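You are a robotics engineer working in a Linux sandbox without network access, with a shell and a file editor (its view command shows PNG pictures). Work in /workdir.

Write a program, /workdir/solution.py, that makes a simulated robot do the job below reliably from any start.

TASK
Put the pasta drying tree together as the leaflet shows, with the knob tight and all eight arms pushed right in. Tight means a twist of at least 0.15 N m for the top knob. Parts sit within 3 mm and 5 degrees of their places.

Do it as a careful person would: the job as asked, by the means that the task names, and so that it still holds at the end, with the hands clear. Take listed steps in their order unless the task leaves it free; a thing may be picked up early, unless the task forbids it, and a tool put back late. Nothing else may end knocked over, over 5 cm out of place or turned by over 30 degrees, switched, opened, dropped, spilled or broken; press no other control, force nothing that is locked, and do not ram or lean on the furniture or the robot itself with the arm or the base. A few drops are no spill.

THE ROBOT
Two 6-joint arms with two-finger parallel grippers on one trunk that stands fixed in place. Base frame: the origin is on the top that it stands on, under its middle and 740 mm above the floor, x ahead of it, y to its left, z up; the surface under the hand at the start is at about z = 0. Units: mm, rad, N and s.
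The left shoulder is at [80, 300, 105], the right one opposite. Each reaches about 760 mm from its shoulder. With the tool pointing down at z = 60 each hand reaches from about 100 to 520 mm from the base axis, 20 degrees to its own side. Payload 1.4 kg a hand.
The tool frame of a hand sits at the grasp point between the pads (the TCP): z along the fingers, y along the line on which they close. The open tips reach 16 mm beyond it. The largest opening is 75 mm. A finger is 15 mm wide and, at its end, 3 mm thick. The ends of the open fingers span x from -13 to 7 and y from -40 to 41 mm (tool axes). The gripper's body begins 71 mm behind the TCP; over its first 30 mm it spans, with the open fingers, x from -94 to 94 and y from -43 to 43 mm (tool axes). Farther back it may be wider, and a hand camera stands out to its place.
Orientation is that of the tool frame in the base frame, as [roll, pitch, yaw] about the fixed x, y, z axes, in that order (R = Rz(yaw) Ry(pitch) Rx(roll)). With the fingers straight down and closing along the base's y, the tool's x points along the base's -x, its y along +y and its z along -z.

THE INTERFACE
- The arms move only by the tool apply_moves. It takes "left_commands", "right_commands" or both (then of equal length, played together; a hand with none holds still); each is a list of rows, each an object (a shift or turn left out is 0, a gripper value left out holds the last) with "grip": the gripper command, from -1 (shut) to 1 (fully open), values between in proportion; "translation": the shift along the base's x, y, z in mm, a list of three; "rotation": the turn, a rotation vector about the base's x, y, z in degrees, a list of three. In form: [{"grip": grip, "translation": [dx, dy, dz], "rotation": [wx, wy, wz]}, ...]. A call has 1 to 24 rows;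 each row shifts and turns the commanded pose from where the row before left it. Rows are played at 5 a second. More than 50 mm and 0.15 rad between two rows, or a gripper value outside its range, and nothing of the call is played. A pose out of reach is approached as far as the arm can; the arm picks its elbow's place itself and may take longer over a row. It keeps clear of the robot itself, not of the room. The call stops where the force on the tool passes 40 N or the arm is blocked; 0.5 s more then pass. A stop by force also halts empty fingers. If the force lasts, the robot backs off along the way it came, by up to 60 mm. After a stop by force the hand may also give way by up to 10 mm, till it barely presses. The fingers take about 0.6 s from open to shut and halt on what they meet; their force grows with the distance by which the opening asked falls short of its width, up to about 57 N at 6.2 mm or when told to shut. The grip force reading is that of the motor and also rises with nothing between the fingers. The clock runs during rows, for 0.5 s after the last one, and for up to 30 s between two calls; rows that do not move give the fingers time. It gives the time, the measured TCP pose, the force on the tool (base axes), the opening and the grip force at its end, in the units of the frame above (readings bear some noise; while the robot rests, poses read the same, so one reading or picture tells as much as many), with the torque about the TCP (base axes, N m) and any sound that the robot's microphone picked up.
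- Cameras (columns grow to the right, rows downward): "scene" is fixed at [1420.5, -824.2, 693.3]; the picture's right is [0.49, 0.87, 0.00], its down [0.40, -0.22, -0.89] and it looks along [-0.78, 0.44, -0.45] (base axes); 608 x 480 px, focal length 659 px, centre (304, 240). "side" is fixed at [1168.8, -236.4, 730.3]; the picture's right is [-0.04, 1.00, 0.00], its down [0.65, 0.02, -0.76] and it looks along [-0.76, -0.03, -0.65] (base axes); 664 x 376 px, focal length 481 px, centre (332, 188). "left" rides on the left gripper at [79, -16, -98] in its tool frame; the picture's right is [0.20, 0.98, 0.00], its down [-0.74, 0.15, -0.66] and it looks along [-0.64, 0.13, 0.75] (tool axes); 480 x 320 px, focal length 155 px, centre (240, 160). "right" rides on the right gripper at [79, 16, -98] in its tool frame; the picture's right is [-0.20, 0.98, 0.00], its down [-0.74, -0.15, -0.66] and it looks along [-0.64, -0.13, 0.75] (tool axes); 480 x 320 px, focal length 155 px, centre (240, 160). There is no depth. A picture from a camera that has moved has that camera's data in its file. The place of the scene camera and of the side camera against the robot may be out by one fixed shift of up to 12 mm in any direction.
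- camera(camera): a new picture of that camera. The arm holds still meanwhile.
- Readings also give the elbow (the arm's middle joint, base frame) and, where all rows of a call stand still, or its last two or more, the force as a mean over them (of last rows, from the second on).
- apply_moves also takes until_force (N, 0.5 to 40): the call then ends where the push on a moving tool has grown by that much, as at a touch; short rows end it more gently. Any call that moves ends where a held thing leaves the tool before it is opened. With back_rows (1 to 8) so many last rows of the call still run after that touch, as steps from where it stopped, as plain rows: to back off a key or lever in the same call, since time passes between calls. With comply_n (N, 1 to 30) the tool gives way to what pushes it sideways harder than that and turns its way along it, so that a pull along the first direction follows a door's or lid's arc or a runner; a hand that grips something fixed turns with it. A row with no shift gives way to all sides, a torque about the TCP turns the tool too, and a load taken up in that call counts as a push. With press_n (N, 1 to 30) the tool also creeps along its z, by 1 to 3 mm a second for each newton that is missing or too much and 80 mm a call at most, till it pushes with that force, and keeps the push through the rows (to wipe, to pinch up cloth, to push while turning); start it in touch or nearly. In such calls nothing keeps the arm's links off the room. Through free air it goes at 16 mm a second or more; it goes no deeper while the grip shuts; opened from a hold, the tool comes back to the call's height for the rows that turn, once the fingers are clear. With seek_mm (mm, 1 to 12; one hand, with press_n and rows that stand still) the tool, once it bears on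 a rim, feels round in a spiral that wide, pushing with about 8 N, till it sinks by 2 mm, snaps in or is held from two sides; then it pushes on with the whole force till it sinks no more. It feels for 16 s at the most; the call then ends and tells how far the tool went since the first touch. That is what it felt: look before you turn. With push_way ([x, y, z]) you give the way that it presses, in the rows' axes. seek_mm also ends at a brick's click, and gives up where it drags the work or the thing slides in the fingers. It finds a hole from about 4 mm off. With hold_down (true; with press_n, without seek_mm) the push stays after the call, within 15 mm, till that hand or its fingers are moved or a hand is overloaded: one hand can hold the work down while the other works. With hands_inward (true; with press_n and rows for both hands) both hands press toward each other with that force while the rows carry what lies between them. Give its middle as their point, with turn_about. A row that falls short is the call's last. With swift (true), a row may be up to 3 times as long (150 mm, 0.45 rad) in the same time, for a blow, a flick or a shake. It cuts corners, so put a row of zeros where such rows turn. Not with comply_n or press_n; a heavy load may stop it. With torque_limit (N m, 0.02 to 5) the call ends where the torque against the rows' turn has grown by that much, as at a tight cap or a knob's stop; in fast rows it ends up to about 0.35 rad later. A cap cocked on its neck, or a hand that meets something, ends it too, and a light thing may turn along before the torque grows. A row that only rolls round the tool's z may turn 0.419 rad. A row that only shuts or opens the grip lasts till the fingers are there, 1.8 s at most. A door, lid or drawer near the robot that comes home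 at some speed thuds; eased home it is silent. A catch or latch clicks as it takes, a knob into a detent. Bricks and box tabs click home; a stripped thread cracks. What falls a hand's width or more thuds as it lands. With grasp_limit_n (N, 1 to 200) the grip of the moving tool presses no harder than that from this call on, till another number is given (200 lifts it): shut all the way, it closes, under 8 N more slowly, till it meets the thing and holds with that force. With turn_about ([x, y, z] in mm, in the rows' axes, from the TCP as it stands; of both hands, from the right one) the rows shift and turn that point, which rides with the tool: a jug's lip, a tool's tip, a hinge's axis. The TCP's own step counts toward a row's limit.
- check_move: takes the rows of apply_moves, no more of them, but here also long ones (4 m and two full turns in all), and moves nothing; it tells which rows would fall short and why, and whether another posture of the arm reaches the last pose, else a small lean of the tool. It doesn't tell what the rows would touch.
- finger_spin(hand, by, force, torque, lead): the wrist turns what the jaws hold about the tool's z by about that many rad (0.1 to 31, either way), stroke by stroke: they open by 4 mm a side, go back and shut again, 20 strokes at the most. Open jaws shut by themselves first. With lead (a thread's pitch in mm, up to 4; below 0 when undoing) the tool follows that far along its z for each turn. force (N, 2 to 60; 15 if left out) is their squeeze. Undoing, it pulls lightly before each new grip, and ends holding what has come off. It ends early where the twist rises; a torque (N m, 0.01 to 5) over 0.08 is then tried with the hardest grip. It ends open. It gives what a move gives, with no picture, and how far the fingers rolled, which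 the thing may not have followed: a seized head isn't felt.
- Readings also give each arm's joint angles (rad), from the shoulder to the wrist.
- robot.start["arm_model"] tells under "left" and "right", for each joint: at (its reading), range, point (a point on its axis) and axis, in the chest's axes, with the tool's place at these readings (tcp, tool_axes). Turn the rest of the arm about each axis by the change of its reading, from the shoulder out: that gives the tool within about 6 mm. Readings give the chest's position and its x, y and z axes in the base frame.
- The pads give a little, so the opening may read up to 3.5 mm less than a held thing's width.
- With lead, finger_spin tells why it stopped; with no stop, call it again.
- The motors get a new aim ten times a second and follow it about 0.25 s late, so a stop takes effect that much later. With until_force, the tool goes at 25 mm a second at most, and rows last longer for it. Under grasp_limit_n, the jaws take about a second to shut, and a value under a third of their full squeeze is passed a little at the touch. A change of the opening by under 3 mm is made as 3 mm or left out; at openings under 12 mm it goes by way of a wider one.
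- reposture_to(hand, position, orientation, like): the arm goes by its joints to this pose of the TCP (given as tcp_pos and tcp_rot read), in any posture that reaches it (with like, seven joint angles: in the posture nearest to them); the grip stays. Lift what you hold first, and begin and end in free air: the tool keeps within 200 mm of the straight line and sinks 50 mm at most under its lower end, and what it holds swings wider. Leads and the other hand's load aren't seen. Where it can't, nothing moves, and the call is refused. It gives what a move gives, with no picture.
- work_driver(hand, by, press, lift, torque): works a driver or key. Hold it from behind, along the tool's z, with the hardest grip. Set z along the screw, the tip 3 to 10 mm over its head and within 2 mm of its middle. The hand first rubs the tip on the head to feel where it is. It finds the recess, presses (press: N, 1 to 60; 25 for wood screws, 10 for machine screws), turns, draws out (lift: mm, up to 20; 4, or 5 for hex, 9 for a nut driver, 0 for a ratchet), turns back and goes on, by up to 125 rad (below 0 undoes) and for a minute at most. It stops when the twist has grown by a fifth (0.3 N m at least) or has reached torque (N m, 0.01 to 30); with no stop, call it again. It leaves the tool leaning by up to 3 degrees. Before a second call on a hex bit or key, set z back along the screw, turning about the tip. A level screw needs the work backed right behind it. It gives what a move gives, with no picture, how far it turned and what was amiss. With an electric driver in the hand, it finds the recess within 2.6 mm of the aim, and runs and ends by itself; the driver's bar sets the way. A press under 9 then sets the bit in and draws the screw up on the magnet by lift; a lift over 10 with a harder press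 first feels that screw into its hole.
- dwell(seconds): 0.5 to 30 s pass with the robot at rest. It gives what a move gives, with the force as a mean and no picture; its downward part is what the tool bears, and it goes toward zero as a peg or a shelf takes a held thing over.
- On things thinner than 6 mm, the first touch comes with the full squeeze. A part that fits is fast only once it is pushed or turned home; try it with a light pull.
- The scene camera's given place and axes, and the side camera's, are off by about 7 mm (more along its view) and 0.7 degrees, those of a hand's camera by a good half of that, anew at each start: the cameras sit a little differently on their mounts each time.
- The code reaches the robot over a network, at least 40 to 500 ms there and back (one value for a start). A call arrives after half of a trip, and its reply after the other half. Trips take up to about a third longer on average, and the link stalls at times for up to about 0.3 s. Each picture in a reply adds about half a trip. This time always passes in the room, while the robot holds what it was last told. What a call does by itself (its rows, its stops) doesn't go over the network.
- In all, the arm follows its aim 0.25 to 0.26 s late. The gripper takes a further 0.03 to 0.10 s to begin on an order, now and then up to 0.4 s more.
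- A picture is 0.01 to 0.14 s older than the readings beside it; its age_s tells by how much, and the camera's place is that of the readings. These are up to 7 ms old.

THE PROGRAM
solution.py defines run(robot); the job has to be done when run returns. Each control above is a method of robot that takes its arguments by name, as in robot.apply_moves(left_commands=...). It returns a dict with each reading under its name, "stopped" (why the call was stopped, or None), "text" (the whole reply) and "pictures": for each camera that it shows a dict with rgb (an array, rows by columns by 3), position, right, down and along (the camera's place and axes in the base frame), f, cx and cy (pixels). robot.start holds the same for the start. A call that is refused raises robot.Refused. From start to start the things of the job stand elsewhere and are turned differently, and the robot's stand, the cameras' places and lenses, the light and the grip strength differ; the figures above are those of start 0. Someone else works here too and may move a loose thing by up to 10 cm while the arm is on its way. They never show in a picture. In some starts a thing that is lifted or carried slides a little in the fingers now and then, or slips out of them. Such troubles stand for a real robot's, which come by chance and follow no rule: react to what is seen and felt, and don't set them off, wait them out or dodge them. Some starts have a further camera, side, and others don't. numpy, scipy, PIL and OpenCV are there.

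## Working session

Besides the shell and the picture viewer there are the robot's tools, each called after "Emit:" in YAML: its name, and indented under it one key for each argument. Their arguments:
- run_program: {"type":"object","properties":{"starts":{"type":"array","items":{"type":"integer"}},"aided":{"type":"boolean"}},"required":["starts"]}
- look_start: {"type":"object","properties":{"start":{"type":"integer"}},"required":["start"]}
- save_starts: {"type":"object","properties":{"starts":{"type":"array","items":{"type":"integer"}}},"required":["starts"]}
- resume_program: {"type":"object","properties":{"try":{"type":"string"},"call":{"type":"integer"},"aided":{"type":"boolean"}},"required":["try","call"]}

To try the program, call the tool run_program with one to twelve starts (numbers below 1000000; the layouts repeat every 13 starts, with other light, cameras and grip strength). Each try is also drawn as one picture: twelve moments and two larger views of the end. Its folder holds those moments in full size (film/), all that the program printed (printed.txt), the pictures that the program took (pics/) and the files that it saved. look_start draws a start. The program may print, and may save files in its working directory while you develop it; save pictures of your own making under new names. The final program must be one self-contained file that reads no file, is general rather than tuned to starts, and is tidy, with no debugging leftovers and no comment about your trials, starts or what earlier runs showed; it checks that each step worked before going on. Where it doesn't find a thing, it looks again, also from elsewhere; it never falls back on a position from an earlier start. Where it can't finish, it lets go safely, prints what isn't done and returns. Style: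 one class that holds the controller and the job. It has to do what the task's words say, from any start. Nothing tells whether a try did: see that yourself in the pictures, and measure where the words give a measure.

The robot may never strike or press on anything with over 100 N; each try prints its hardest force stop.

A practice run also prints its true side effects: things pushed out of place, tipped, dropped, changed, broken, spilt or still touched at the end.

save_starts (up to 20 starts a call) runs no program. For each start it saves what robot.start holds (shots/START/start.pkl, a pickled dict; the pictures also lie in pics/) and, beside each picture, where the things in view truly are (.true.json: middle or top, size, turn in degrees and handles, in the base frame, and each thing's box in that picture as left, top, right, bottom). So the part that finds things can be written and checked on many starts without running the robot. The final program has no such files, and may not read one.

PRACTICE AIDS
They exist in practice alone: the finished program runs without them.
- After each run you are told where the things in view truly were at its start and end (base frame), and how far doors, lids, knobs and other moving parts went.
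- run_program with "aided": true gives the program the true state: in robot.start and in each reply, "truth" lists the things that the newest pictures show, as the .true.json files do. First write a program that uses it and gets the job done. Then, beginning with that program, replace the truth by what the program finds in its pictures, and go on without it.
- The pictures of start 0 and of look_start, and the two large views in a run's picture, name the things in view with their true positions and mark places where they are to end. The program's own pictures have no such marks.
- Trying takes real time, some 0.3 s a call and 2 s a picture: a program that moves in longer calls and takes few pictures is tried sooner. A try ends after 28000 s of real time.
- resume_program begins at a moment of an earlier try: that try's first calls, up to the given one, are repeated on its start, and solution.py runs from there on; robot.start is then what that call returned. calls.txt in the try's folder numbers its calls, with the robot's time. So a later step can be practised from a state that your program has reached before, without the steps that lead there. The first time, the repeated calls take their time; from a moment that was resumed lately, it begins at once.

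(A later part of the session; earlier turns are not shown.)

```bash
cd /workdir && cat tmp/sh.py tmp/hdr.py tmp/rep.py; cat src/finder.py
```

```text
# sh.py RUN shot... : montage with model overlay (red = seen, blue = not)
exec(open('/workdir/tools_dev.py').read())
d=pickle.load(open(f'/workdir/runs/{sys.argv[1]}/log.pkl','rb'))
W=World(d['start'],np.random.default_rng(0)); SH={b.name:b.shape for b in W.bodies if b.shape}
import os; K=float(os.environ.get('K',1.3)); ims=[]
for i in map(int,sys.argv[2:]):
    s=d['shots'][i-1]; im=cv2.resize(cv2.imdecode(s['rgb'],1),None,fx=K,fy=K,interpolation=cv2.INTER_CUBIC)
    txt=[]
    for name,T,seen,fit in s.get('parts',()):
        sh=SH[name]
        if not len(sh.edges) or os.environ.get('RAW'): continue
        X=inv(s['camera'])@T; eye=inv(X)[:3,3]; P=sh.contours(eye)[0]; P=P[~sh.hides(eye,P)][::2]; c=apply(X,P); c=c[c[:,2]>20]
        for u in (np.array([s['cx'],s['cy']])+s['f']*c[:,:2]/c[:,2:])*K:
            if abs(u).max()<3000: cv2.circle(im,tuple(int(x) for x in u),0,(0,0,255) if seen else (255,0,0),-1)
        if fit and name!='dowel': txt.append('%s%s'%(name,fit))
    print(i,s['cam'],'call',s['n'],*txt)
    cv2.putText(im,'%d %s'%(i,s['cam']),(4,16),0,.55,(0,255,255),2); ims.append(im)
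h=max(i.shape[0] for i in ims); w=max(i.shape[1] for i in ims); ims=[np.pad(i,((0,h-i.shape[0]),(0,w-i.shape[1]),(0,0))) for i in ims]
n=min(len(ims),int(os.environ.get('C',2))); ims+=[0*ims[0]]*(-len(ims)%n)
cv2.imwrite('/workdir/tmp/m.png',np.vstack([np.hstack(ims[i:i+n]) for i in range(0,len(ims),n)]))
exec(open('/workdir/tools_dev.py').read())
src=open('/workdir/solution.py').read().replace("open('log.txt', 'w')","sys.stdout"); exec(compile(src,'/workdir/solution.py','exec'))
class Fake: Refused=Exception
def offline(run):
    L=load(run); rb=Fake(); rb.start=L['start']; d=Dev(rb); d.cheat(); W=d.world
    for c in ('scene','side'): p=W.develop(c,rb.start['pictures'][c]); W.see(c,p); d.room.note(c,p)
    for sh in L['shots'][:12]: p=replay(W,sh); W.see(sh['cam'],p); d.room.note(sh['cam'],p)
    d.room.remap(); return d
def restored(run,tag):
    rb=Fake(); rb.start=pickle.load(open(f'/workdir/runs/{run}/log.pkl','rb'))['start']; d=Dev(rb); d.restore(f'/workdir/runs/{run}/ck_{tag}.pkl'); return d
"""exact offline replay of a dev run from a checkpoint: d=replayer(run,ck,upto[,source]); d.assemble() raises Stop at call upto"""
exec(open('/workdir/tools_dev.py').read())
import glob
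class Stop(BaseException): pass
class Tape:
    Refused=KeyError
    def __init__(s,run,n,upto):
        s.run=run; L=pickle.load(open(f'/workdir/runs/{run}/log.pkl','rb')); s.start=L['start']; s.log={k:(name,r) for k,name,r in L['log']}; s.shots={x['n']:x for x in L['shots']}; s.n=n; s.upto=upto; s.args={}
        s.files=sorted((f for f in glob.glob(f'/workdir/runs/{run}/pics/*.png') if '/000_' not in f),key=lambda f:int(f.split('/')[-1].split('_')[0])); s.order={x['n']:i for i,x in enumerate(L['shots'])}
        s.lines={int(l.split()[1]):l for l in open(f'/workdir/runs/{run}/log.txt') if l.startswith('  | ')}
    def __getattr__(s,name):
        if name.startswith('__'): raise AttributeError(name)
        def f(**kw):
            s.n+=1; s.args[s.n]=kw
            if s.n>s.upto or s.log[s.n][0]!=name: raise Stop((s.n,name,s.log.get(s.n,[0])[0]))
            r=dict(s.log[s.n][1],text=s.lines.get(s.n,''))
            if name=='camera': r['pictures']={kw['camera']:dict(s.shots[s.n],rgb=cv2.imread(s.files[s.order[s.n]])[...,::-1].copy())}
            return r
        return f
def replayer(run,ck,upto,source=None):
    exec(compile(open(source or f'/workdir/runs/{run}/solution.py').read().replace("open('log.txt', 'w')","sys.stdout"),source or f'/workdir/runs/{run}/solution.py','exec'),globals())
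    tape=Tape(run,ck,upto); d=Dev(tape); d.checkpoint=lambda n:None; d.tape=tape
    if ck: d.restore(f'/workdir/runs/{run}/ck_{ck}.pkl'); d.reply=tape.log[max(k for k in tape.log if k<=ck and tape.log[k][0] in ('apply_moves','dwell'))][1]
    return d


# ---------------------------------------------------------------- finding things that lie on the table

def hull(pixels):
    return cv2.convexHull(np.float32(pixels))


def centroid(polygon):
    moments = cv2.moments(polygon)
    return np.array([moments['m10'], moments['m01']]) / max(moments['m00'], 1e-6)


def overlap(a, b):
    """The share of their union that two convex polygons have in common."""
    common = cv2.intersectConvexConvex(a, b)[0]
    return common / (cv2.contourArea(a) + cv2.contourArea(b) - common)


class Finder:
    """Tells what the patches of wood in one picture are, and how they lie."""

    ANYWHERE = sigmas((40, 40, 0.3), (0.2, 0.2, 5))

    def __init__(self, picture, camera, doubt, hidden):
        """doubt is the covariance of the camera's pose; hidden tells which points in its frame are covered."""
        self.picture, self.camera, self.doubt, self.hidden = picture, camera, doubt, hidden

    def ground(self, pixels, height):
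        rays = (pixels - self.picture.centre) / self.picture.f @ self.camera[:3, :2].T + self.camera[:3, 2]
        return self.camera[:3, 3] + rays * (self.camera[2, 3] - height) / np.maximum(-rays[..., 2:], 1e-3)

    def silhouette(self, shape, X):
        return hull(self.picture.project(apply(X, shape.corners)))

    def patches(self, known):
        """The outlines and colours of the patches of wood on the table, less the known (shape, pose) pairs."""
        picture = self.picture
        taken = np.zeros(picture.size[::-1], np.uint8)
        for shape, T in known:
            X = inv(self.camera) @ T
            if apply(X, shape.corners)[:, 2].min() > 5:
                cv2.fillConvexPoly(taken, np.int32(self.silhouette(shape, X).round()), 1)
        taken = cv2.dilate(taken, np.ones((5, 5))) > 0
        wood = cv2.morphologyEx(np.uint8(picture.colours['wood'] > 0.5), cv2.MORPH_CLOSE, np.ones((2, 2)))
        count, labels, boxes, centres = cv2.connectedComponentsWithStats(np.uint8((wood > 0) & ~taken))
        for label in range(1, count):
            far = norm(self.ground(centres[label], 15) - self.camera[:3, 3])
            if boxes[label, 4] < max(45, (18 * picture.f / far) ** 2) or far > 5 * picture.f:
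                continue
            patch = np.uint8(labels == label)
            ring = (cv2.dilate(patch, np.ones((11, 11))) > cv2.dilate(patch, np.ones((5, 5)))) & ~taken
            table = ring & (picture.colours['table'] > 0.5)
            if table.sum() > 0.4 * ring.sum():
                light = picture.tones[..., 2]
                yield hull(np.argwhere(patch)[:, ::-1]), np.percentile(light[patch > 0], 80) - np.median(light[table])

    def guesses(self, outline, shape, rest):
        """The two poses in which a shape that rests this way would cover a patch best: (overlap, pose)."""
        centre, back, middle = centroid(outline), inv(self.camera), apply(rest, shape.middle)
        corners = cv2.boxPoints(cv2.minAreaRect(np.float32(self.ground(outline[:, 0], 15)[:, :2])))
        yaws = rz(np.arctan2(*(corners[1] - corners[0])[::-1]) + circle(24))
        fits = []
        for T in moved(yaws @ moved(rest, -middle), self.ground(centre, middle[2])):
            drawn = self.silhouette(shape, back @ T)
            if 0.4 < cv2.contourArea(drawn) / (cv2.contourArea(outline) + 1) < 2.2:
                aside = centre - centroid(drawn)
                fits.append((overlap(np.float32(drawn + aside), outline),
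                             moved(T, self.ground(centre + aside, middle[2]) - self.ground(centre, middle[2]))))
        return sorted(fits, key=lambda fit: -fit[0])[:2]

    def leeway(self, shape, T):
        """How far a guessed pose may be off, as a covariance in the shape's frame."""
        middle = apply(T, shape.middle)
        sight = middle - self.camera[:3, 3]
        level, view = inv(T) @ pose(p=middle), adjoint(inv(T))
        cov = view @ self.doubt @ view.T + scatter(self.ANYWHERE, level)
        across = np.linalg.svd(sight[None])[2][1:] @ adjoint(inv(level))[:3]
        noise = (1.5 + 1.5 * norm(sight) / self.picture.f) ** 2 * np.eye(2)
        return cov - cov @ across.T @ np.linalg.solve(across @ cov @ across.T + noise, across @ cov)

    def identify(self, outline, tone, kinds, rng):
        """Which of the named shapes a patch is: (name, guessed pose, fit); None unless one is clearly the best."""
        guesses = [(cover, name, i, T) for name, shape in kinds.items()
                   if (tone < -0.2 if shape.colour == 'dark' else tone > -0.35)
                   for i, rest in enumerate(shape.rests) for cover, T in self.guesses(outline, shape, rest)]
        enough = max([0.55] + [guess[0] - 0.17 for guess in guesses])
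        scores, verdicts = {None: 0.67}, {}
        for cover, name, i, T in guesses:
            shape = kinds[name]
            fit = cover > enough and match(self.picture, shape, inv(self.camera) @ T, self.leeway(shape, T),
                                           self.hidden, rng)
            if fit:
                score = fit[1] - 0.5 * (1 - overlap(self.silhouette(shape, fit[0]), outline)) + 0.04 * (i == 0)
                if score > scores.get((name, i), 0):
                    scores[name, i], verdicts[name, i] = score, (name, T, fit)
        best, *others = sorted(scores, key=scores.get, reverse=True)
        self.scores = scores #D
        return verdicts[best] if best and scores[best] - scores[others[0]] > 0.05 else None
```

```bash
cd /workdir && C=3 K=1.1 ./py tmp/sh.py 039_start33 161 162 163 171 172 173 && cat src/world.py
```

```text
161 right call 504 dark hub(np.float64(0.77), 246)
162 right call 507 dark hub(np.float64(0.97), 216)
163 right call 511 dark hub(np.float64(0.93), 136)
171 left call 525
172 right call 528
173 right call 530


# ---------------------------------------------------------------- what is known of the world

class Body:
    """A part or a camera. Its pose is held relative to its parent: the table (None), a hand or another body."""

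    def __init__(self, name, shape, T, parent, state):
        self.name, self.shape, self.pose, self.parent, self.state = name, shape, T, parent, state
        self.play = np.zeros((6, 6))
        self.found = self.fitted = False
        self.misses = 0

    def stack(self):
        """The body and those that it rests on."""
        return [self] + (self.parent.stack() if isinstance(self.parent, Body) else [])

    def root(self):
        return self.stack()[-1]


class World:
    """A Kalman filter over the errors of the arms, the cameras' mounts and the places of the parts."""

    # An arm's errors: its mount, and for each joint an offset, flex, play and an unforeseeable rest; link lengths.
    MOUNT, OFFSET, FLEX, PLAY, SLOP, LENGTHS = (slice(6 * i, 6 * i + 6) for i in range(6))
    SLOP_SIGMA = np.array([0.12, 0.08, 0.08, 0.12, 0.15, 0.2]) * DEG
    ARM_SIGMA = np.r_[sigmas(2.5, 0.25), np.array([1, 1.5, 1.5, 2, 2, 2]) * DEG, np.full(6, 1e-4 * DEG),
                      np.full(6, 0.15 * DEG), SLOP_SIGMA, np.full(6, 0.7)]

    def __init__(self, start, rng):
        self.rng = rng
        self.cov = np.diag(np.tile(self.ARM_SIGMA, 2) ** 2)
        stand = np.vstack([np.vstack([adjoint(pose(p=-BASE[hand])), np.zeros((30, 6))]) for hand in HANDS])
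        self.cov += stand @ np.diag(sigmas(2, (0.8, 0.8, 0.1)) ** 2) @ stand.T
        self.errors = {hand: np.zeros(36) for hand in HANDS}
        self.joints = {hand: ik(hand, read_pose(start, hand)) for hand in HANDS}
        self.opening = {hand: start[hand + '_gripper_width'] for hand in HANDS}
        self.bodies, self.cameras, self.mounts, self.hints = [], {}, {}, {}
        self.table_tones, self.calibrations = {}, dict.fromkeys(HANDS, 0)
        for name, shot in sorted(start['pictures'].items(), key=lambda item: item[0] in HANDS):
            T = Picture(shot).pose
            if name in HANDS:
                self.mounts[name] = inv(read_pose(start, name)) @ T
                self.cameras[name] = self.add(name, None, self.mounts[name], sigmas((2.7, 2.7, 4.5), 0.3), name)
            else:
                self.cameras[name] = self.add(name, None, T, sigmas((8, 8, 12), 0.6))
        self.part = {name: self.add(name, shape) for name, shape in (
            ('lower foot', foot_shape(False)), ('upper foot', foot_shape(True)), ('post', post_shape()),
            ('pale hub', hub_shape('pale', 0)), ('collar', collar_shape()),
            ('dark hub', hub_shape('dark', np.pi / 4)), ('knob', knob_shape()))}
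        dowel, racks = dowel_shape(), [self.add('rack', rack_shape()) for _ in range(2)]
        self.dowels = [self.add('dowel', dowel, shift(x, 0, 18) @ rx(np.pi / 2), sigmas((0.5, 0.3, 1.5), 0.3), rack)
                       for rack in racks for x in (-48, -16, 16, 48)]

    def add(self, name, shape, T=np.eye(4), sigma=np.zeros(6), parent=None):
        body = Body(name, shape, T, parent, slice(len(self.cov), len(self.cov) + 6))
        self.cov = np.pad(self.cov, (0, 6))
        self.cov[body.state, body.state] = body.play = scatter(sigma)
        self.bodies.append(body)
        return body

    @property
    def parts(self):
        """The things whose place is known."""
        return [body for body in self.bodies if body.root().found]

    @staticmethod
    def arm_state(hand):
        return slice(0, 36) if hand == 'left' else slice(36, 72)

    def mount(self, hand):
        """The move by which an arm's base is off."""
        base = pose(p=BASE[hand])
        return base @ twist(self.errors[hand][self.MOUNT]) @ inv(base)

    def arm(self, hand, q):
        """The tool's true pose at these readings, and how it moves with each of the arm's errors."""
        e, load = self.errors[hand], weight_torques(chain(hand, q))
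        lean = np.tanh(load / 50)
        links = LINKS.copy()
        stretched = ((1, 0), (2, 0), (2, 2), (3, 0), (3, 2), (4, 2))
        links[tuple(zip(*stretched))] += e[self.LENGTHS]
        base, mount = pose(p=BASE[hand]), self.mount(hand)
        bent = q + e[self.OFFSET] + e[self.FLEX] * load + e[self.PLAY] * lean + e[self.SLOP]
        frames = [mount @ F for F in chain(hand, bent, links)]
        turns = screws(frames)
        slides = np.array([np.r_[frames[i - 1][:3, axis], 0, 0, 0] for i, axis in stretched]).T
        return frames[-1], np.hstack([adjoint(mount @ base), turns, turns * load, turns * lean, turns, slides])

    def readings_for(self, hand, T):
        """The joint readings at which the tool truly has this pose."""
        q = wanted = ik(hand, T)
        for _ in range(3):
            q = q + wanted - ik(hand, self.arm(hand, q)[0])
        return q

    def rough_readings(self, hand, tools):
        """The same for many poses at once, allowing only for the largest errors."""
        return ik(hand, inv(self.mount(hand)) @ tools) - self.errors[hand][self.OFFSET]

    def place(self, thing):
        """The pose of a body or a hand in the base frame."""
        if thing is None:
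            return np.eye(4)
        if thing in HANDS:
            return self.arm(thing, self.joints[thing])[0]
        return self.place(thing.parent) @ thing.pose

    def sway(self, thing):
        """The small move, in the base frame, that each error in the state gives a body or a hand."""
        if isinstance(thing, Body):
            J = self.sway(thing.parent)
            J[:, thing.state] = adjoint(self.place(thing))
            return J
        J = np.zeros((6, len(self.cov)))
        if thing:
            J[:, self.arm_state(thing)] = self.arm(thing, self.joints[thing])[1]
        return J

    def relative(self, body, to):
        """How the errors move a body against another thing, in the body's own frame."""
        return adjoint(inv(self.place(body))) @ (self.sway(body) - self.sway(to))

    def doubt(self, body, to=None):
        H = self.relative(body, to)
        return H @ self.cov @ H.T

    def read(self, hand, q):
        """Takes new joint readings. The farther a joint has gone, the less is known of its slop."""
        change = np.abs(q - self.joints[hand])
        kept = np.exp(-change / 0.3 - 0.25 * np.tanh(change / (0.4 * DEG)))
        rows = np.arange(72)[self.arm_state(hand)][self.SLOP]
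        self.errors[hand][self.SLOP] *= kept
        self.cov[rows] *= kept[:, None]
        self.cov[:, rows] *= kept
        self.cov[rows, rows] += self.SLOP_SIGMA ** 2 * (1 - kept ** 2)
        self.joints[hand] = q

    def loosen(self, body, sigma, frame=None):
        """Allows for an unknown move of a body, in its own axes or about another frame."""
        about = np.eye(4) if frame is None else inv(self.place(body)) @ frame
        self.cov[body.state, body.state] += scatter(sigma, about)

    def jog(self, body, scale=1.0):
        """Allows for a nudge, by which a body and those that it rests on have moved within their play."""
        for link in body.stack():
            self.cov[link.state, link.state] += link.play * (scale if link is body.root() else min(scale, 1.5)) ** 2

    def hold(self, body, hand):
        """Lets a body move with a hand from now on."""
        H = self.relative(body, hand)
        body.pose, body.parent = inv(self.place(hand)) @ self.place(body), hand
        self.cov[body.state] = H @ self.cov
        self.cov[:, body.state] = self.cov @ H.T
        body.play = scatter(sigmas((1, 0.1, 1), (0.4, 1.5, 0.4)), inv(body.pose))
        body.found, body.fitted = True, False

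    def reset(self, body, parent, T, sigma, play):
        """Forgets where a body was and puts it at a pose relative to a parent."""
        body.pose, body.parent, body.play, body.found, body.misses = T, parent, play, True, 0
        self.cov[body.state] = 0
        self.cov[:, body.state] = 0
        self.loosen(body, sigma)

    def lay(self, body, T, sigma):
        """Takes a body to lie on the table at about this pose."""
        level = pose(p=apply(T, body.shape.middle))
        self.reset(body, None, T, sigmas(0.2, 0.1), scatter(sigmas((1, 1, 0), (0, 0, 0.7)), inv(T) @ level))
        self.loosen(body, sigma, level)

    def lose(self, body):
        """Gives up a body's place, and so that of all that rests on it."""
        self.reset(body, None, self.place(body), np.zeros(6), body.play)
        body.found = body.fitted = False

    def correct(self, H, information, pull):
        """A Kalman step for a measurement of H times the errors, in information form."""
        spread = self.cov @ H.T
        gain = spread @ np.linalg.inv(np.eye(len(H)) + information @ H @ spread)
        step = gain @ pull
        self.cov -= gain @ information @ spread.T
        self.cov = (self.cov + self.cov.T) / 2
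        for hand in HANDS:
            self.errors[hand] += step[self.arm_state(hand)]
        for body in self.bodies:
            body.pose = body.pose @ twist(step[body.state])

    def constrain(self, body, to, frame, wanted, sigma):
        """Takes it as known that a frame on a body has the wanted pose, in the axes with a finite sigma."""
        T = self.place(body) @ frame
        information = np.diag(1 / sigma ** 2)
        self.correct(adjoint(inv(frame)) @ self.relative(body, to), information, information @ untwist(inv(T) @ wanted))

    def arm_balls(self, hand):
        return arm_balls(chain(hand, ik(hand, self.place(hand))), hand_balls(hand, self.opening[hand]))

    def screen(self, name, without=(), camera=None):
        """A test of which points in a camera's frame are hidden from it by the robot or by parts."""
        arms = [hand for hand in HANDS if camera is None or hand != name]
        camera = self.place(self.cameras[name]) if camera is None else camera
        eye, fingers = camera[:3, 3], 2 * len(FINGER_BALLS)
        covers = [(part.shape, inv(self.place(part)), -0.3) for part in self.parts if part not in without]
        covers += [(fingers_shape(round(self.opening[hand], 1)),
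                    self.cameras[hand].pose @ inv(camera) if hand == name else inv(self.place(hand)),
                    1.2 if hand == name else 2.5) for hand in HANDS if hand not in without]
        balls = np.vstack([STAND_BALLS] + [np.column_stack(self.arm_balls(hand))[fingers:] for hand in arms])
        centres, radii = balls[:, :3], balls[:, 3]
        apart = norm(centres - eye) > radii + 25

        def hidden(points):
            points = apply(camera, points)
            mask = (to_segment(centres[apart], eye, points) < radii[apart]).any(1)
            for shape, back, grow in covers:
                mask[~mask] = shape.hides(apply(back, eye), apply(back, points[~mask]), grow)
            return mask
        return hidden

    def shows(self, hand, tool, points):
        """The share of the points that a hand's camera would have in view, or in front of it, from a tool pose."""
        camera = tool @ self.cameras[hand].pose
        seen = apply(inv(camera), points)
        within = (np.abs(seen[:, 0]) < 1.35 * seen[:, 2]) & (np.abs(seen[:, 1]) < 0.93 * seen[:, 2])
        return np.mean(within & ~self.screen(hand, camera=camera)(seen - 24 * unit(seen)))

    def covered(self, name, picture):
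        """The pixels in which the robot sees itself."""
        coarse = np.stack(np.meshgrid(*[np.arange(0, n, 4) for n in picture.size]), -1)
        rays = unit(np.concatenate([coarse - picture.centre, np.full(coarse.shape[:2] + (1,), picture.f)], -1))
        mask = self.screen(name, self.parts)(3000 * rays.reshape(-1, 3)).reshape(coarse.shape[:2])
        return cv2.resize(np.uint8(mask), None, fx=4, fy=4)[:picture.size[1], :picture.size[0]] > 0

    def develop(self, name, shot):
        """Makes a picture ready for matching, and takes the arm's readings from it. Until a camera has had a good
        look at the table, the least red tone just in front of the robot is taken for the table's."""
        picture = Picture(shot)
        if name in HANDS:
            self.read(name, ik(name, picture.pose @ inv(self.mounts[name])))
        count, tones = self.table_tones.get(name, (1000, (-0.19, -0.17, 4.8)))
        if count < 15000:
            near = norm(picture.on_plane(self.place(self.cameras[name])) - [170, -170]) < 270
            shown = picture.tones[near & ~self.covered(name, picture) & (picture.tones[..., 2] > 3.7)]
            table = shown[shown[:, 0] < np.percentile(shown[:, 0], 25) + 0.05] if len(shown) else shown
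            if len(table) > count:
                self.table_tones[name] = count, tones = len(table), np.median(table, 0)
        picture.classify(tones)
        return picture

    def take(self, H, fit, X, floor):
        """Corrects the filter by a fit, allowing for errors that all its edges have in common."""
        view = adjoint(inv(X))
        distance = norm(X[:3, 3])
        common = np.diag(floor ** 2) + view @ np.diag(sigmas((0, 0, 0.003 * distance), 0.04) ** 2) @ view.T
        soften = np.linalg.inv(np.eye(6) + fit[2] @ common)
        self.correct(H, soften @ fit[2], soften @ fit[3])

    def see_fingers(self, hand, picture):
        """Learns how a hand's camera sits from where it shows the fingers."""
        camera = self.cameras[hand]
        H, X = -adjoint(inv(self.place(hand))) @ (self.sway(camera) - self.sway(hand)), inv(camera.pose)
        fit = match(picture, fingers_shape(round(self.opening[hand], 1)), X, H @ self.cov @ H.T,
                    self.screen(hand, [hand]), self.rng)
        if fit and fit[1] > 0.7:
            self.take(H, fit, X, sigmas(1.2, 0.6))
            self.calibrations[hand] += 1

    def together(self, parts):
        """The shape of some parts as they lie, in the first one's frame."""
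        back = inv(self.place(parts[0]))
        return Group([(part.shape, back @ self.place(part)) for part in parts]) if parts[1:] else parts[0].shape

    def family(self, root):
        """A body and all that rests on it."""
        return [root] + [body for body in self.bodies if root in body.stack()[1:]]

    def see_parts(self, name, picture, parts, share=0.6, length=20, floor=sigmas(0.15, 0.15)):
        """Matches parts as one, and takes the fit if that share of their edges is found. Gives the share found,
        or None if too little is in view."""
        camera, T = self.cameras[name], self.place(parts[0])
        X = inv(self.place(camera)) @ T
        H = adjoint(inv(T)) @ (np.mean([self.sway(part) for part in parts], 0) - self.sway(camera))
        fit = match(picture, self.together(parts), X, H @ self.cov @ H.T + scatter(sigmas(0.2, 0.2)),
                    self.screen(name, parts), self.rng)
        self.fits[parts[0] if len(parts) < 2 or parts[0].name == 'rack' and floor[0] < 1 else self.cameras[name]] = fit and (round(fit[1], 2), round(fit[4])) #D
        if not fit or fit[4] < max(length, 45 * (fit[1] <= share)):
            return None
        if fit[1] > share:
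            self.take(H, fit, X, floor)
        return fit[1]

    def see(self, name, picture):
        """Corrects the filter by all that a picture shows, the clearest things first. Gives the parts seen."""
        if name in HANDS and self.calibrations[name] < 3 and self.opening[name] > 70:
            self.see_fingers(name, picture)
        camera = self.cameras[name]
        back = inv(self.place(camera))

        def rank(part):
            seen = apply(back @ self.place(part), part.shape.edges[::9, 0])
            shown = (seen[:, 2] > 20) & picture.inside(picture.project(seen))
            return np.sum(shown / np.maximum(norm(seen), 80) ** 2) * (0.1 if part.name == 'dowel' else 1)

        def blur(part):
            H = adjoint(shift(*-part.shape.middle))[:3] @ self.relative(part, camera)
            distance = norm(apply(back @ self.place(part), part.shape.middle))
            return picture.f * np.sqrt(np.trace(H @ self.cov @ H.T)) / distance
        self.fits, self.events = {}, [] #D
        ranks = {part: rank(part) for part in self.parts}
        shown = sorted((part for part in ranks if ranks[part] > 0), key=ranks.get, reverse=True)
        lying = [part for part in shown if part.root().parent is None]
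        unsure = min(map(blur, lying), default=0)
        if unsure > 1.2 and (self.see_parts(name, picture, lying, 0.5, 150, sigmas(2, 0.5)) or 0) <= 0.5 and unsure > 5:
            return set()
        self.unsure = unsure #D
        racks = list(dict.fromkeys(part.parent for part in lying if part.root().name == 'rack'))
        groups = [self.family(rack) for rack in racks]
        groups = [[part] for part in shown if part.name != 'dowel'] + groups + [[p] for p in shown if p.name == 'dowel']
        shares = {group[0]: self.see_parts(name, picture, group) for group in groups}
        for group in groups:
            part = group[0]
            if shares[part] is not None and shares[part] <= 0.6 and part.parent not in racks:
                cov = self.cov.copy()
                was, first = self.place(part), self.fits[part] #D
                self.jog(part, 4)
                if (self.see_parts(name, picture, group, 0.75, 50 + 40 * len(group)) or 0) > 0.75:
                    shares[part] = 1
                    self.events.append(('nudged', part.name, first, self.fits[part], untwist(inv(was) @ self.place(part)) * U)) #D
                else:
                    self.cov = cov
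            if shares[part] is not None:
                part.misses = 0 if shares[part] > 0.6 else part.misses + (shares[part] < 0.45)
        self.discover(name, picture)
        return {part for part in shares if (shares[part] or 0) > 0.6}

    def discover(self, name, picture):
        """Looks for what isn't found, or is missed at its place, among the patches that nothing known explains."""
        roots = [body for body in self.bodies if body.shape and body.parent is None]
        sought = [body for body in roots if not body.found or body.misses > 1]
        if not sought:
            return
        camera = self.cameras[name]
        unsure = [part for root in sought for part in self.family(root)]

        def finder():
            J = self.sway(camera)
            return Finder(picture, self.place(camera), J @ self.cov @ J.T, self.screen(name, unsure))
        kinds = {'dowel': self.dowels[0].shape,
                 **{body.name: self.together(self.family(body)) for body in roots + sought[::-1]}}
        self.hints[name] = []
        for outline, tone in list(finder().patches([(p.shape, self.place(p)) for p in self.parts if p not in unsure])):
            kind, T, fit = finder().identify(outline, tone, kinds, self.rng) or (None, None, None)
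            body = next((body for body in sought if body.name == kind), None)
            if body:
                self.events.append(('found', kind, round(fit[1], 2), body.found, apply(T, kinds[kind].middle))) #D
                self.lay(body, T, Finder.ANYWHERE)
                self.take(self.relative(body, camera), fit, inv(self.place(camera)) @ T, sigmas(0.5, 0.5))
                sought.remove(body)
            else:
                self.hints[name].append(finder().ground(centroid(outline), 15))
```

View /workdir/tmp/m.png

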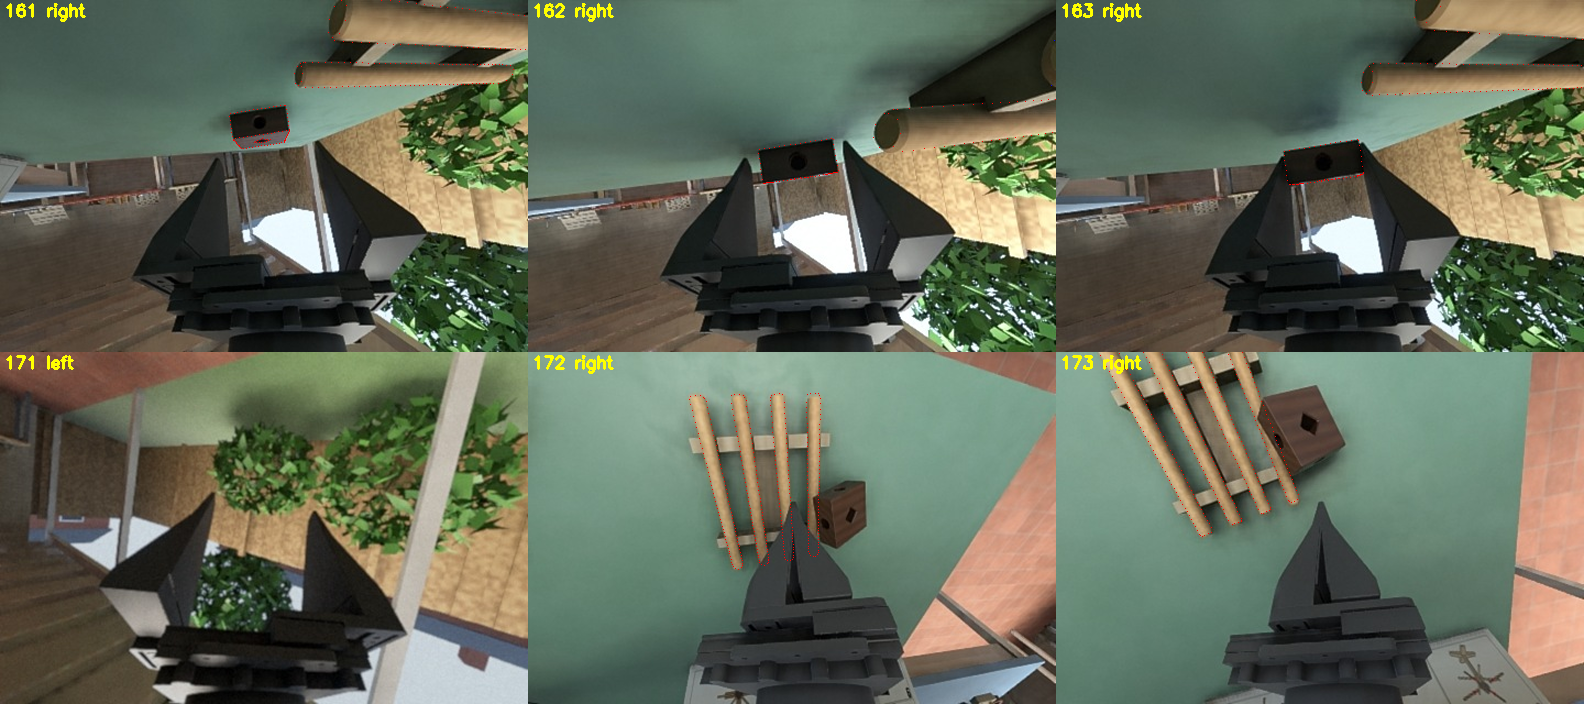

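```bash
cd /workdir && cat tmp/tr.py | head -30; ./py tmp/tr.py 039_start33 501 514 right; cat src/shapes.py
```

```text
# tr.py RUN from to : readings per call
exec(open('/workdir/tools_dev.py').read())
d=pickle.load(open(f'/workdir/runs/{sys.argv[1]}/log.pkl','rb')); a,b=map(int,sys.argv[2:4]); hs=sys.argv[4:] or HANDS; last={}
np.set_printoptions(precision=0,suppress=True)
for n,name,r in d['log']:
    if a<=n<=b and name=='apply_moves':
        s=''
        for h in hs:
            q=ik(h,read_pose(r,h))
            if h not in last or np.abs(q-last[h][0]).max()>.003 or abs(r[h+'_gripper_width']-last[h][1])>1: s+=' %s p%s q%s F%s w%.0f'%(h[0].upper(),np.array(r[h+'_tcp_pos']),q/DEG,np.array(r[h+'_ft_force']),r[h+'_gripper_width'])
            last[h]=q,r[h+'_gripper_width']
        print(n,'t%.0f'%r['time'],' '.join(s.replace('.','').split()))
502 t923 R p[ 375 -136 291] q[ 19 -7 84 57 -22 -15] F[-1 2 -3] w75
503 t927 R p[ 620 -483 60] q[-19 42 73 19 -5 -2] F[-6 2 0] w75
505 t930 R p[ 644 -494 38] q[-20 50 64 19 -5 -2] F[-8 3 -1] w75
506 t932 R p[ 659 -496 16] q[-19 56 57 21 -5 -2] F[-9 3 0] w75
508 t938 R p[ 662 -494 16] q[-19 57 55 22 -5 -2] F[-2 -0 0] w75
509 t939 R p[ 662 -495 16] q[-19 57 55 22 -5 -2] F[-3 1 -0] w58
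510 t941 R p[ 638 -487 46] q[-19 49 61 25 -5 -2] F[ 7 -3 -1] w58
512 t946 
513 t948 R p[ 620 -319 168] q[-1 33 62 37 5 6] F[ 0 0 -1] w0


# ---------------------------------------------------------------- models of the parts

class Shape:
    """A thing's model in its own frame: edges to match, solids that hide, boxes and balls that collide."""

    STEP = 2.0

    def __init__(self, colour, weight=0.0, symmetries=np.eye(4)[None]):
        self.colour, self.weight, self.symmetries = colour, weight, symmetries
        self.solids, self.cones, self.edges, self.boxes, self.balls = [], [], [], [], []
        self.rests, self.grasps, self.creases = [], [], True

    def solid(self, lo, hi, cuts=()):
        """A box, cut by further planes (normal, offset)."""
        planes = [(*n, d) for n, d in zip(np.vstack([np.eye(3), -np.eye(3)]), [*hi, *(-np.array(lo, float))])]
        self.solids.append(np.array(planes + [(*unit(n), d / norm(n)) for n, d in cuts]))

    def block(self, lo, hi):
        """A box that collides, filled with balls for when it is carried."""
        lo, hi = np.array(lo, float), np.array(hi, float)
        self.boxes.append([(lo + hi) / 2, (hi - lo) / 2])
        r = min(hi - lo) / 2
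        counts = np.ceil((hi - lo - 2 * r) / (1.5 * r)).astype(int) + 1
        self.balls += [(*p, r) for p in zip(*grid(*[np.linspace(a + r, b - r, n) for a, b, n in zip(lo, hi, counts)]))]

    def edge(self, a, b, n1, n2):
        a, b = np.array(a, float), np.array(b, float)
        n = max(1, int(norm(b - a) / self.STEP + 0.37))
        self.edges += [[a + s * (b - a), (b - a) / n, unit(n1), unit(n2)] for s in (np.arange(n) + 0.5) / n]

    def square(self, T, half, hole=False):
        """The rim of a square face, or of a square hole, that looks along T's z axis."""
        for side in T @ rz(circle(4)):
            self.edge(*apply(side, [(half, -half, 0), (half, half, 0)]), T[:3, 2], side[:3, 0] * (-1 if hole else 1))

    def bar(self, half, z0, z1, ends=(True, True)):
        """A square bar along z."""
        self.solid((-half, -half, z0), (half, half, z1))
        self.block((-half, -half, z0), (half, half, z1))
        for T in rz(circle(4)):
            self.edge(*apply(T, [(half, half, z0), (half, half, z1)]), T[:3, 0], T[:3, 1])
        for end, T in zip(ends, (shift(z=z0) @ rx(np.pi), shift(z=z1))):
            if end:
                self.square(T, half)

    def rim(self, T, radius, n1, n2):
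        """A circle about T's z axis; the normals beside it are given as (outward, along z)."""
        n = int(2 * np.pi * radius / self.STEP) // 4 * 4 + 4
        for R in (T @ rz(circle(n)))[:, :3, :3]:
            self.edges.append([T[:3, 3] + radius * R[:, 0], R[:, 1] * 2 * np.pi * radius / n,
                               R @ unit([n1[0], 0, n1[1]]), R @ unit([n2[0], 0, n2[1]])])

    def turned(self, profile):
        """A turned body, given by (radius, z) from bottom to top."""
        steps = list(zip(profile, profile[1:]))
        normals = [(0, -1)] + [(b[1] - a[1], a[0] - b[0]) for a, b in steps] + [(0, 1)]
        for (r, z), n1, n2 in zip(profile, normals, normals[1:]):
            self.rim(shift(z=z), r, n1, n2)
        for (r0, z0), (r1, z1) in steps:
            self.cones.append((r0, z0, r1, z1))
            slope, r = (r0 - r1) / (z1 - z0), max(r0, r1)
            self.solid((-r, -r, z0), (r, r, z1),
                       [((np.cos(a), np.sin(a), slope), 0.97 * r0 + slope * z0) for a in circle(10)])
        r = max(r for r, _ in profile)
        self.block((-r, -r, profile[0][1]), (r, r, profile[-1][1]))

    def pinch(self, width, places, frame=np.eye(4), depths=(5, 0, -4, -8), angles=range(0, 360, 5), skew=0):
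        """Grasps that close along the frame's y axis, coming from angles round it. A place is (point, cost). If the
        fingers come askew, they turn the part square as they close."""
        for point, extra in places:
            for angle, depth in zip(*grid(angles, depths)):
                T, square = pose(p=point) @ rz(np.array([skew, 0])) @ frame @ ry(angle * DEG) @ shift(z=depth)
                self.grasps.append((T, width, extra + max(0, -depth) ** 2 / 40 + 30 * abs(skew), inv(T) @ square))

    def leaves_room(self, grasp):
        balls = hand_balls('right', grasp[1] + 16)
        return np.min(to_boxes(apply(grasp[0], balls[:, :3]), self.boxes) - balls[:, 3]) > 3

    def finish(self):
        self.edges = np.reshape(self.edges, (-1, 4, 3))
        self.boxes, self.balls = np.reshape(self.boxes, (-1, 2, 3)), np.reshape(self.balls, (-1, 4))
        size = max(len(s) for s in self.solids)
        self.planes = np.array([np.vstack([s] + [s[:1]] * (size - len(s))) for s in self.solids])
        points = np.vstack([self.edges[:, 0], self.balls[:, :3]])
        self.middle = (points.min(0) + points.max(0)) / 2
        ends = [self.edges[:, 0] + k * self.edges[:, 1] for k in (0.5, -0.5)]
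        ends = np.vstack(ends) if len(self.edges) else box_corners(self.boxes)
        self.corners = ends[ConvexHull(ends.round(1)).vertices]
        self.radius = norm(points - self.middle).max() + (10 if self.creases else 70)
        self.grasps = [np.array(column) for column in zip(*filter(self.leaves_room, self.grasps))]
        self.rests = [moved(T, -apply(T, self.middle) * [1, 1, 0] - apply(T, points)[:, 2].min() * EZ)
                      for T in self.rests]
        return self

    def contours(self, eye):
        """Edge points that face the eye: place, step along the edge, and the outward way (zero at a crease)."""
        P, D, N1, N2 = self.edges.transpose(1, 0, 2)
        view = unit(eye - P)
        f1, f2 = np.sum(N1 * view, 1), np.sum(N2 * view, 1)
        front, back = np.maximum(f1, f2), np.minimum(f1, f2)
        sharp = (np.sum(N1 * N2, 1) < 0.6) & self.creases
        keep = (front > 0) & ((back < 0) | (sharp & (back > 0.12)))
        found = [(P[keep], D[keep], ((N1 + N2) * (back < 0)[:, None])[keep])]
        for r0, z0, r1, z1 in self.cones:
            c = (r0 + (r1 - r0) / (z1 - z0) * (eye[2] - z0)) / max(norm(eye[:2]), 1e-6)
            if abs(c) < 1:
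                n = max(1, int((z1 - z0) / self.STEP + 0.37))
                share = ((np.arange(n) + 0.5) / n)[:, None]
                for a in np.arctan2(eye[1], eye[0]) + np.arccos(c) * np.array([1, -1]):
                    out = np.array([np.cos(a), np.sin(a), 0])
                    start, run = r0 * out + z0 * EZ, (r1 - r0) * out + (z1 - z0) * EZ
                    found.append((start + share * run, np.tile(run / n, (n, 1)), np.tile(out, (n, 1))))
        return [np.vstack(part) for part in zip(*found)]

    def hides(self, eye, points, grow=-0.3):
        """Which of the points lie behind or inside this shape, seen from the eye."""
        hidden = np.zeros(len(points), bool)
        near = to_segment(self.middle[None], eye[None], points)[:, 0] < self.radius + max(grow, 0)
        if near.any():
            normals = self.planes[..., :3]
            rate = np.tensordot(points[near] - eye, normals, (1, 2))
            t = (self.planes[..., 3] + grow - normals @ eye) / np.where(np.abs(rate) < 1e-9, 1e-9, rate)
            enter = np.where(rate < 0, t, 0).max(2).clip(0)
            leave = np.where(rate >= 0, t, 1).min(2).clip(None, 1)
            hidden[near] = (enter < leave).any(1)
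        return hidden


class Group:
    """Shapes in fixed poses that lie on the table together and are matched as one."""

    colour, rests = 'wood', [np.eye(4)]

    def __init__(self, members):
        self.members = members
        corners = np.vstack([apply(T, shape.corners) for shape, T in members])
        self.corners = corners[ConvexHull(corners.round()).vertices]
        self.middle = (corners.min(0) + corners.max(0)) / 2

    def contours(self, eye):
        found = []
        for shape, T in self.members:
            P, D, out = shape.contours(apply(inv(T), eye))
            found.append((apply(T, P), D @ T[:3, :3].T, out @ T[:3, :3].T))
        return [np.vstack(part) for part in zip(*found)]

    def hides(self, eye, points):
        return np.any([shape.hides(apply(inv(T), eye), apply(inv(T), points)) for shape, T in self.members], 0)


SIDES = [np.eye(4), rx(np.pi / 2), rx(np.pi), rx(-np.pi / 2)]


def foot_shape(upper):
    s = Shape('pale', 1.3, rz(circle(2)))
    notch, flat, toe, hole = 20.5, 44, 16, 10.4
    z0, z1 = (15, 30) if upper else (0, 15)
    half = [(notch, 15), (notch, 0), (120, 0), (120, toe), (flat, 30)] if upper else \
        [(120, 0), (120, toe), (flat, 30), (notch, 30), (notch, 15)]
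    side = np.array(half + [(-x, z) for x, z in half[::-1]], float)
    runs = np.roll(side, -1, 0) - side
    normals = np.stack([runs[:, 1], 0 * runs[:, 0], -runs[:, 0]], 1)
    for i, (x, z) in enumerate(side):
        s.edge((x, -20, z), (x, 20, z), normals[i - 1], normals[i])
        for y in (-20, 20):
            s.edge((x, y, z), (x + runs[i, 0], y, z + runs[i, 1]), normals[i], (0, y, 0))
    s.square(shift(z=z1), hole, hole=True)
    s.square(shift(z=z0) @ rx(np.pi), hole, hole=True)
    slope = (30 - toe) / (120 - flat)
    for k in (1, -1):
        s.solid((-120, -20, 0), (120, 20, 30), [((-k, 0, 0), -notch), ((k * slope, 0, 1), 30 + slope * flat)])
        s.solid((-flat, -20, z0), (flat, 20, z1), [((-k, 0, 0), -hole)])
        s.solid((-flat, -20, z0), (flat, 20, z1), [((0, -k, 0), -hole)])
    s.block((-75, -20, 0), (75, 20, 30))
    s.block((-120, -20, 0), (120, 20, 24))
    s.pinch(40, [((x, 0, 16), abs(x) / 30) for x in (-62, -48, -36, 36, 48, 62)])
    s.rests = SIDES
    return s.finish()


def post_shape():
    s = Shape('pale', 1.0, rz(circle(4)))
    s.bar(10, 0, 28, (True, False))
    s.bar(14, 28, 208)
    s.bar(6.9, 208, 290, (False, True))
    s.turned([(3, 290), (3, 300)])
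    s.pinch(28, [((0, 0, z), abs(z - 130) / 40) for z in (80, 105, 130, 155, 180)])
    s.rests = SIDES[1:2]
    return s.finish()


def hub_shape(colour, turn):
    """A hub in the frame of its faces; its square hole is turned against them."""
    s = Shape(colour, 0.5, np.vstack([rz(circle(4)), shift(z=26) @ rx(np.pi) @ rz(circle(4))]))
    s.bar(29, 0, 26)
    s.solids.clear()
    for T in rz(circle(4)):
        s.solid((-29, -29, 0), (29, 29, 26), [(-(rz(turn) @ T)[:3, 0], -7.3)])
        s.rim(T @ shift(28.3, 0, 13) @ ry(np.pi / 2), 6.5, (0, 1), (-1, 0))
    s.square(shift(z=26) @ rz(turn), 7.3, hole=True)
    s.square(rx(np.pi) @ rz(turn), 7.3, hole=True)
    s.pinch(58, [((x, 0, 13), abs(x) / 20) for x in (-14, 0, 14)])
    brink = [((x, 0, z), 4 + 0.7 * (z - x - 38)) for x in (-20, -23) for z in (18, 21, 24)]
    for skew in (0, -0.1, 0.1, -0.18, 0.18):
        s.pinch(58, brink, depths=(-12,), angles=range(120, 141, 2), skew=skew)
    s.pinch(26, [((-14, 0, 13), 1.0)], rx(np.pi / 2))
    s.rests = SIDES[:2]
    return s.finish()


def collar_shape():
    s = Shape('pale', 0.15, np.vstack([rz(circle(24)), shift(z=30) @ rx(np.pi) @ rz(circle(24))]))
    s.turned([(17.9, 0), (17.9, 30)])
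    s.rim(shift(z=30), 10.2, (0, 1), (-1, 0))
    s.rim(shift(z=0), 10.2, (0, -1), (-1, 0))
    s.pinch(36, [((0, 0, 15), 0.0)])
    s.rests = SIDES[:2]
    return s.finish()


def knob_shape():
    s = Shape('dark', 0.2, rz(circle(24)))
    s.turned([(13.7, 0), (13.7, 11.5), (16.8, 17), (16.8, 27), (9, 35)])
    s.pinch(34, [((0, 0, 22), 0.0)])
    for lean in (0.29, -0.29):
        s.pinch(35, [((0, 0, 22), 7.0)], rx(lean), depths=(-3, -7, -11), angles=range(120, 241, 4))
    s.rests = [np.eye(4), rx(np.pi), rx(np.pi / 2 - 0.18)]
    return s.finish()


def dowel_shape():
    s = Shape('pale', 0.12, np.vstack([rz(circle(24)), rx(np.pi) @ rz(circle(24))]))
    s.turned([(5, -85), (6, -83), (6, 83), (5, 85)])
    s.pinch(12, [((0, 0, z), abs(z) / 25) for z in (-25, 0, 25)], depths=(0, -4, -8, -12))
    s.rests = SIDES[1:2]
    return s.finish()


def rack_shape():
    """The rest that four dowels lie on, side by side along x."""
    s = Shape('pale')
    for lo, hi in (((-64, -56, 0), (64, -44, 17)), ((-64, 44, 0), (64, 56, 17)), ((-12, -44, 0), (12, 44, 5))):
        s.solid(lo, hi)
        s.block(lo, hi)
    return s.finish()


@lru_cache(maxsize=8)
def fingers_shape(opening):
    """Both fingers in the tool's frame. Only their silhouettes are matched."""
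    s = Shape('robot')
    s.creases = False
    sections = ((-5.8, 8.1, 1.5, 14), (-27.3, 9.1, 6, -15.3), (-45.8, 10.4, 16.7, -44), (-62, 11, 24, -66))
    for side in (1, -1):
        ends = np.array([[(x0, 0, z), (x1, 0, z), (x1, y, z), (x0, y, z)] for x0, x1, y, z in sections])
        ends = (ends + [0, opening / 2, 0]) * [1, side, 1]
        for a, b in zip(ends[:2], ends[1:]):
            faces = side * np.cross(np.roll(b, -1, 0) - b, a - b)
            for i in range(4):
                s.edge(a[i], b[i], faces[i - 1], faces[i])
        for a, b in ((ends[0] + 2 * EZ, ends[1]), (ends[1], ends[3])):
            s.solids.append(ConvexHull(np.vstack([a, b])).equations * [1, 1, 1, -1])
    s.solid((-85, -55, -100), (12, 55, -52))
    return s.finish()
```

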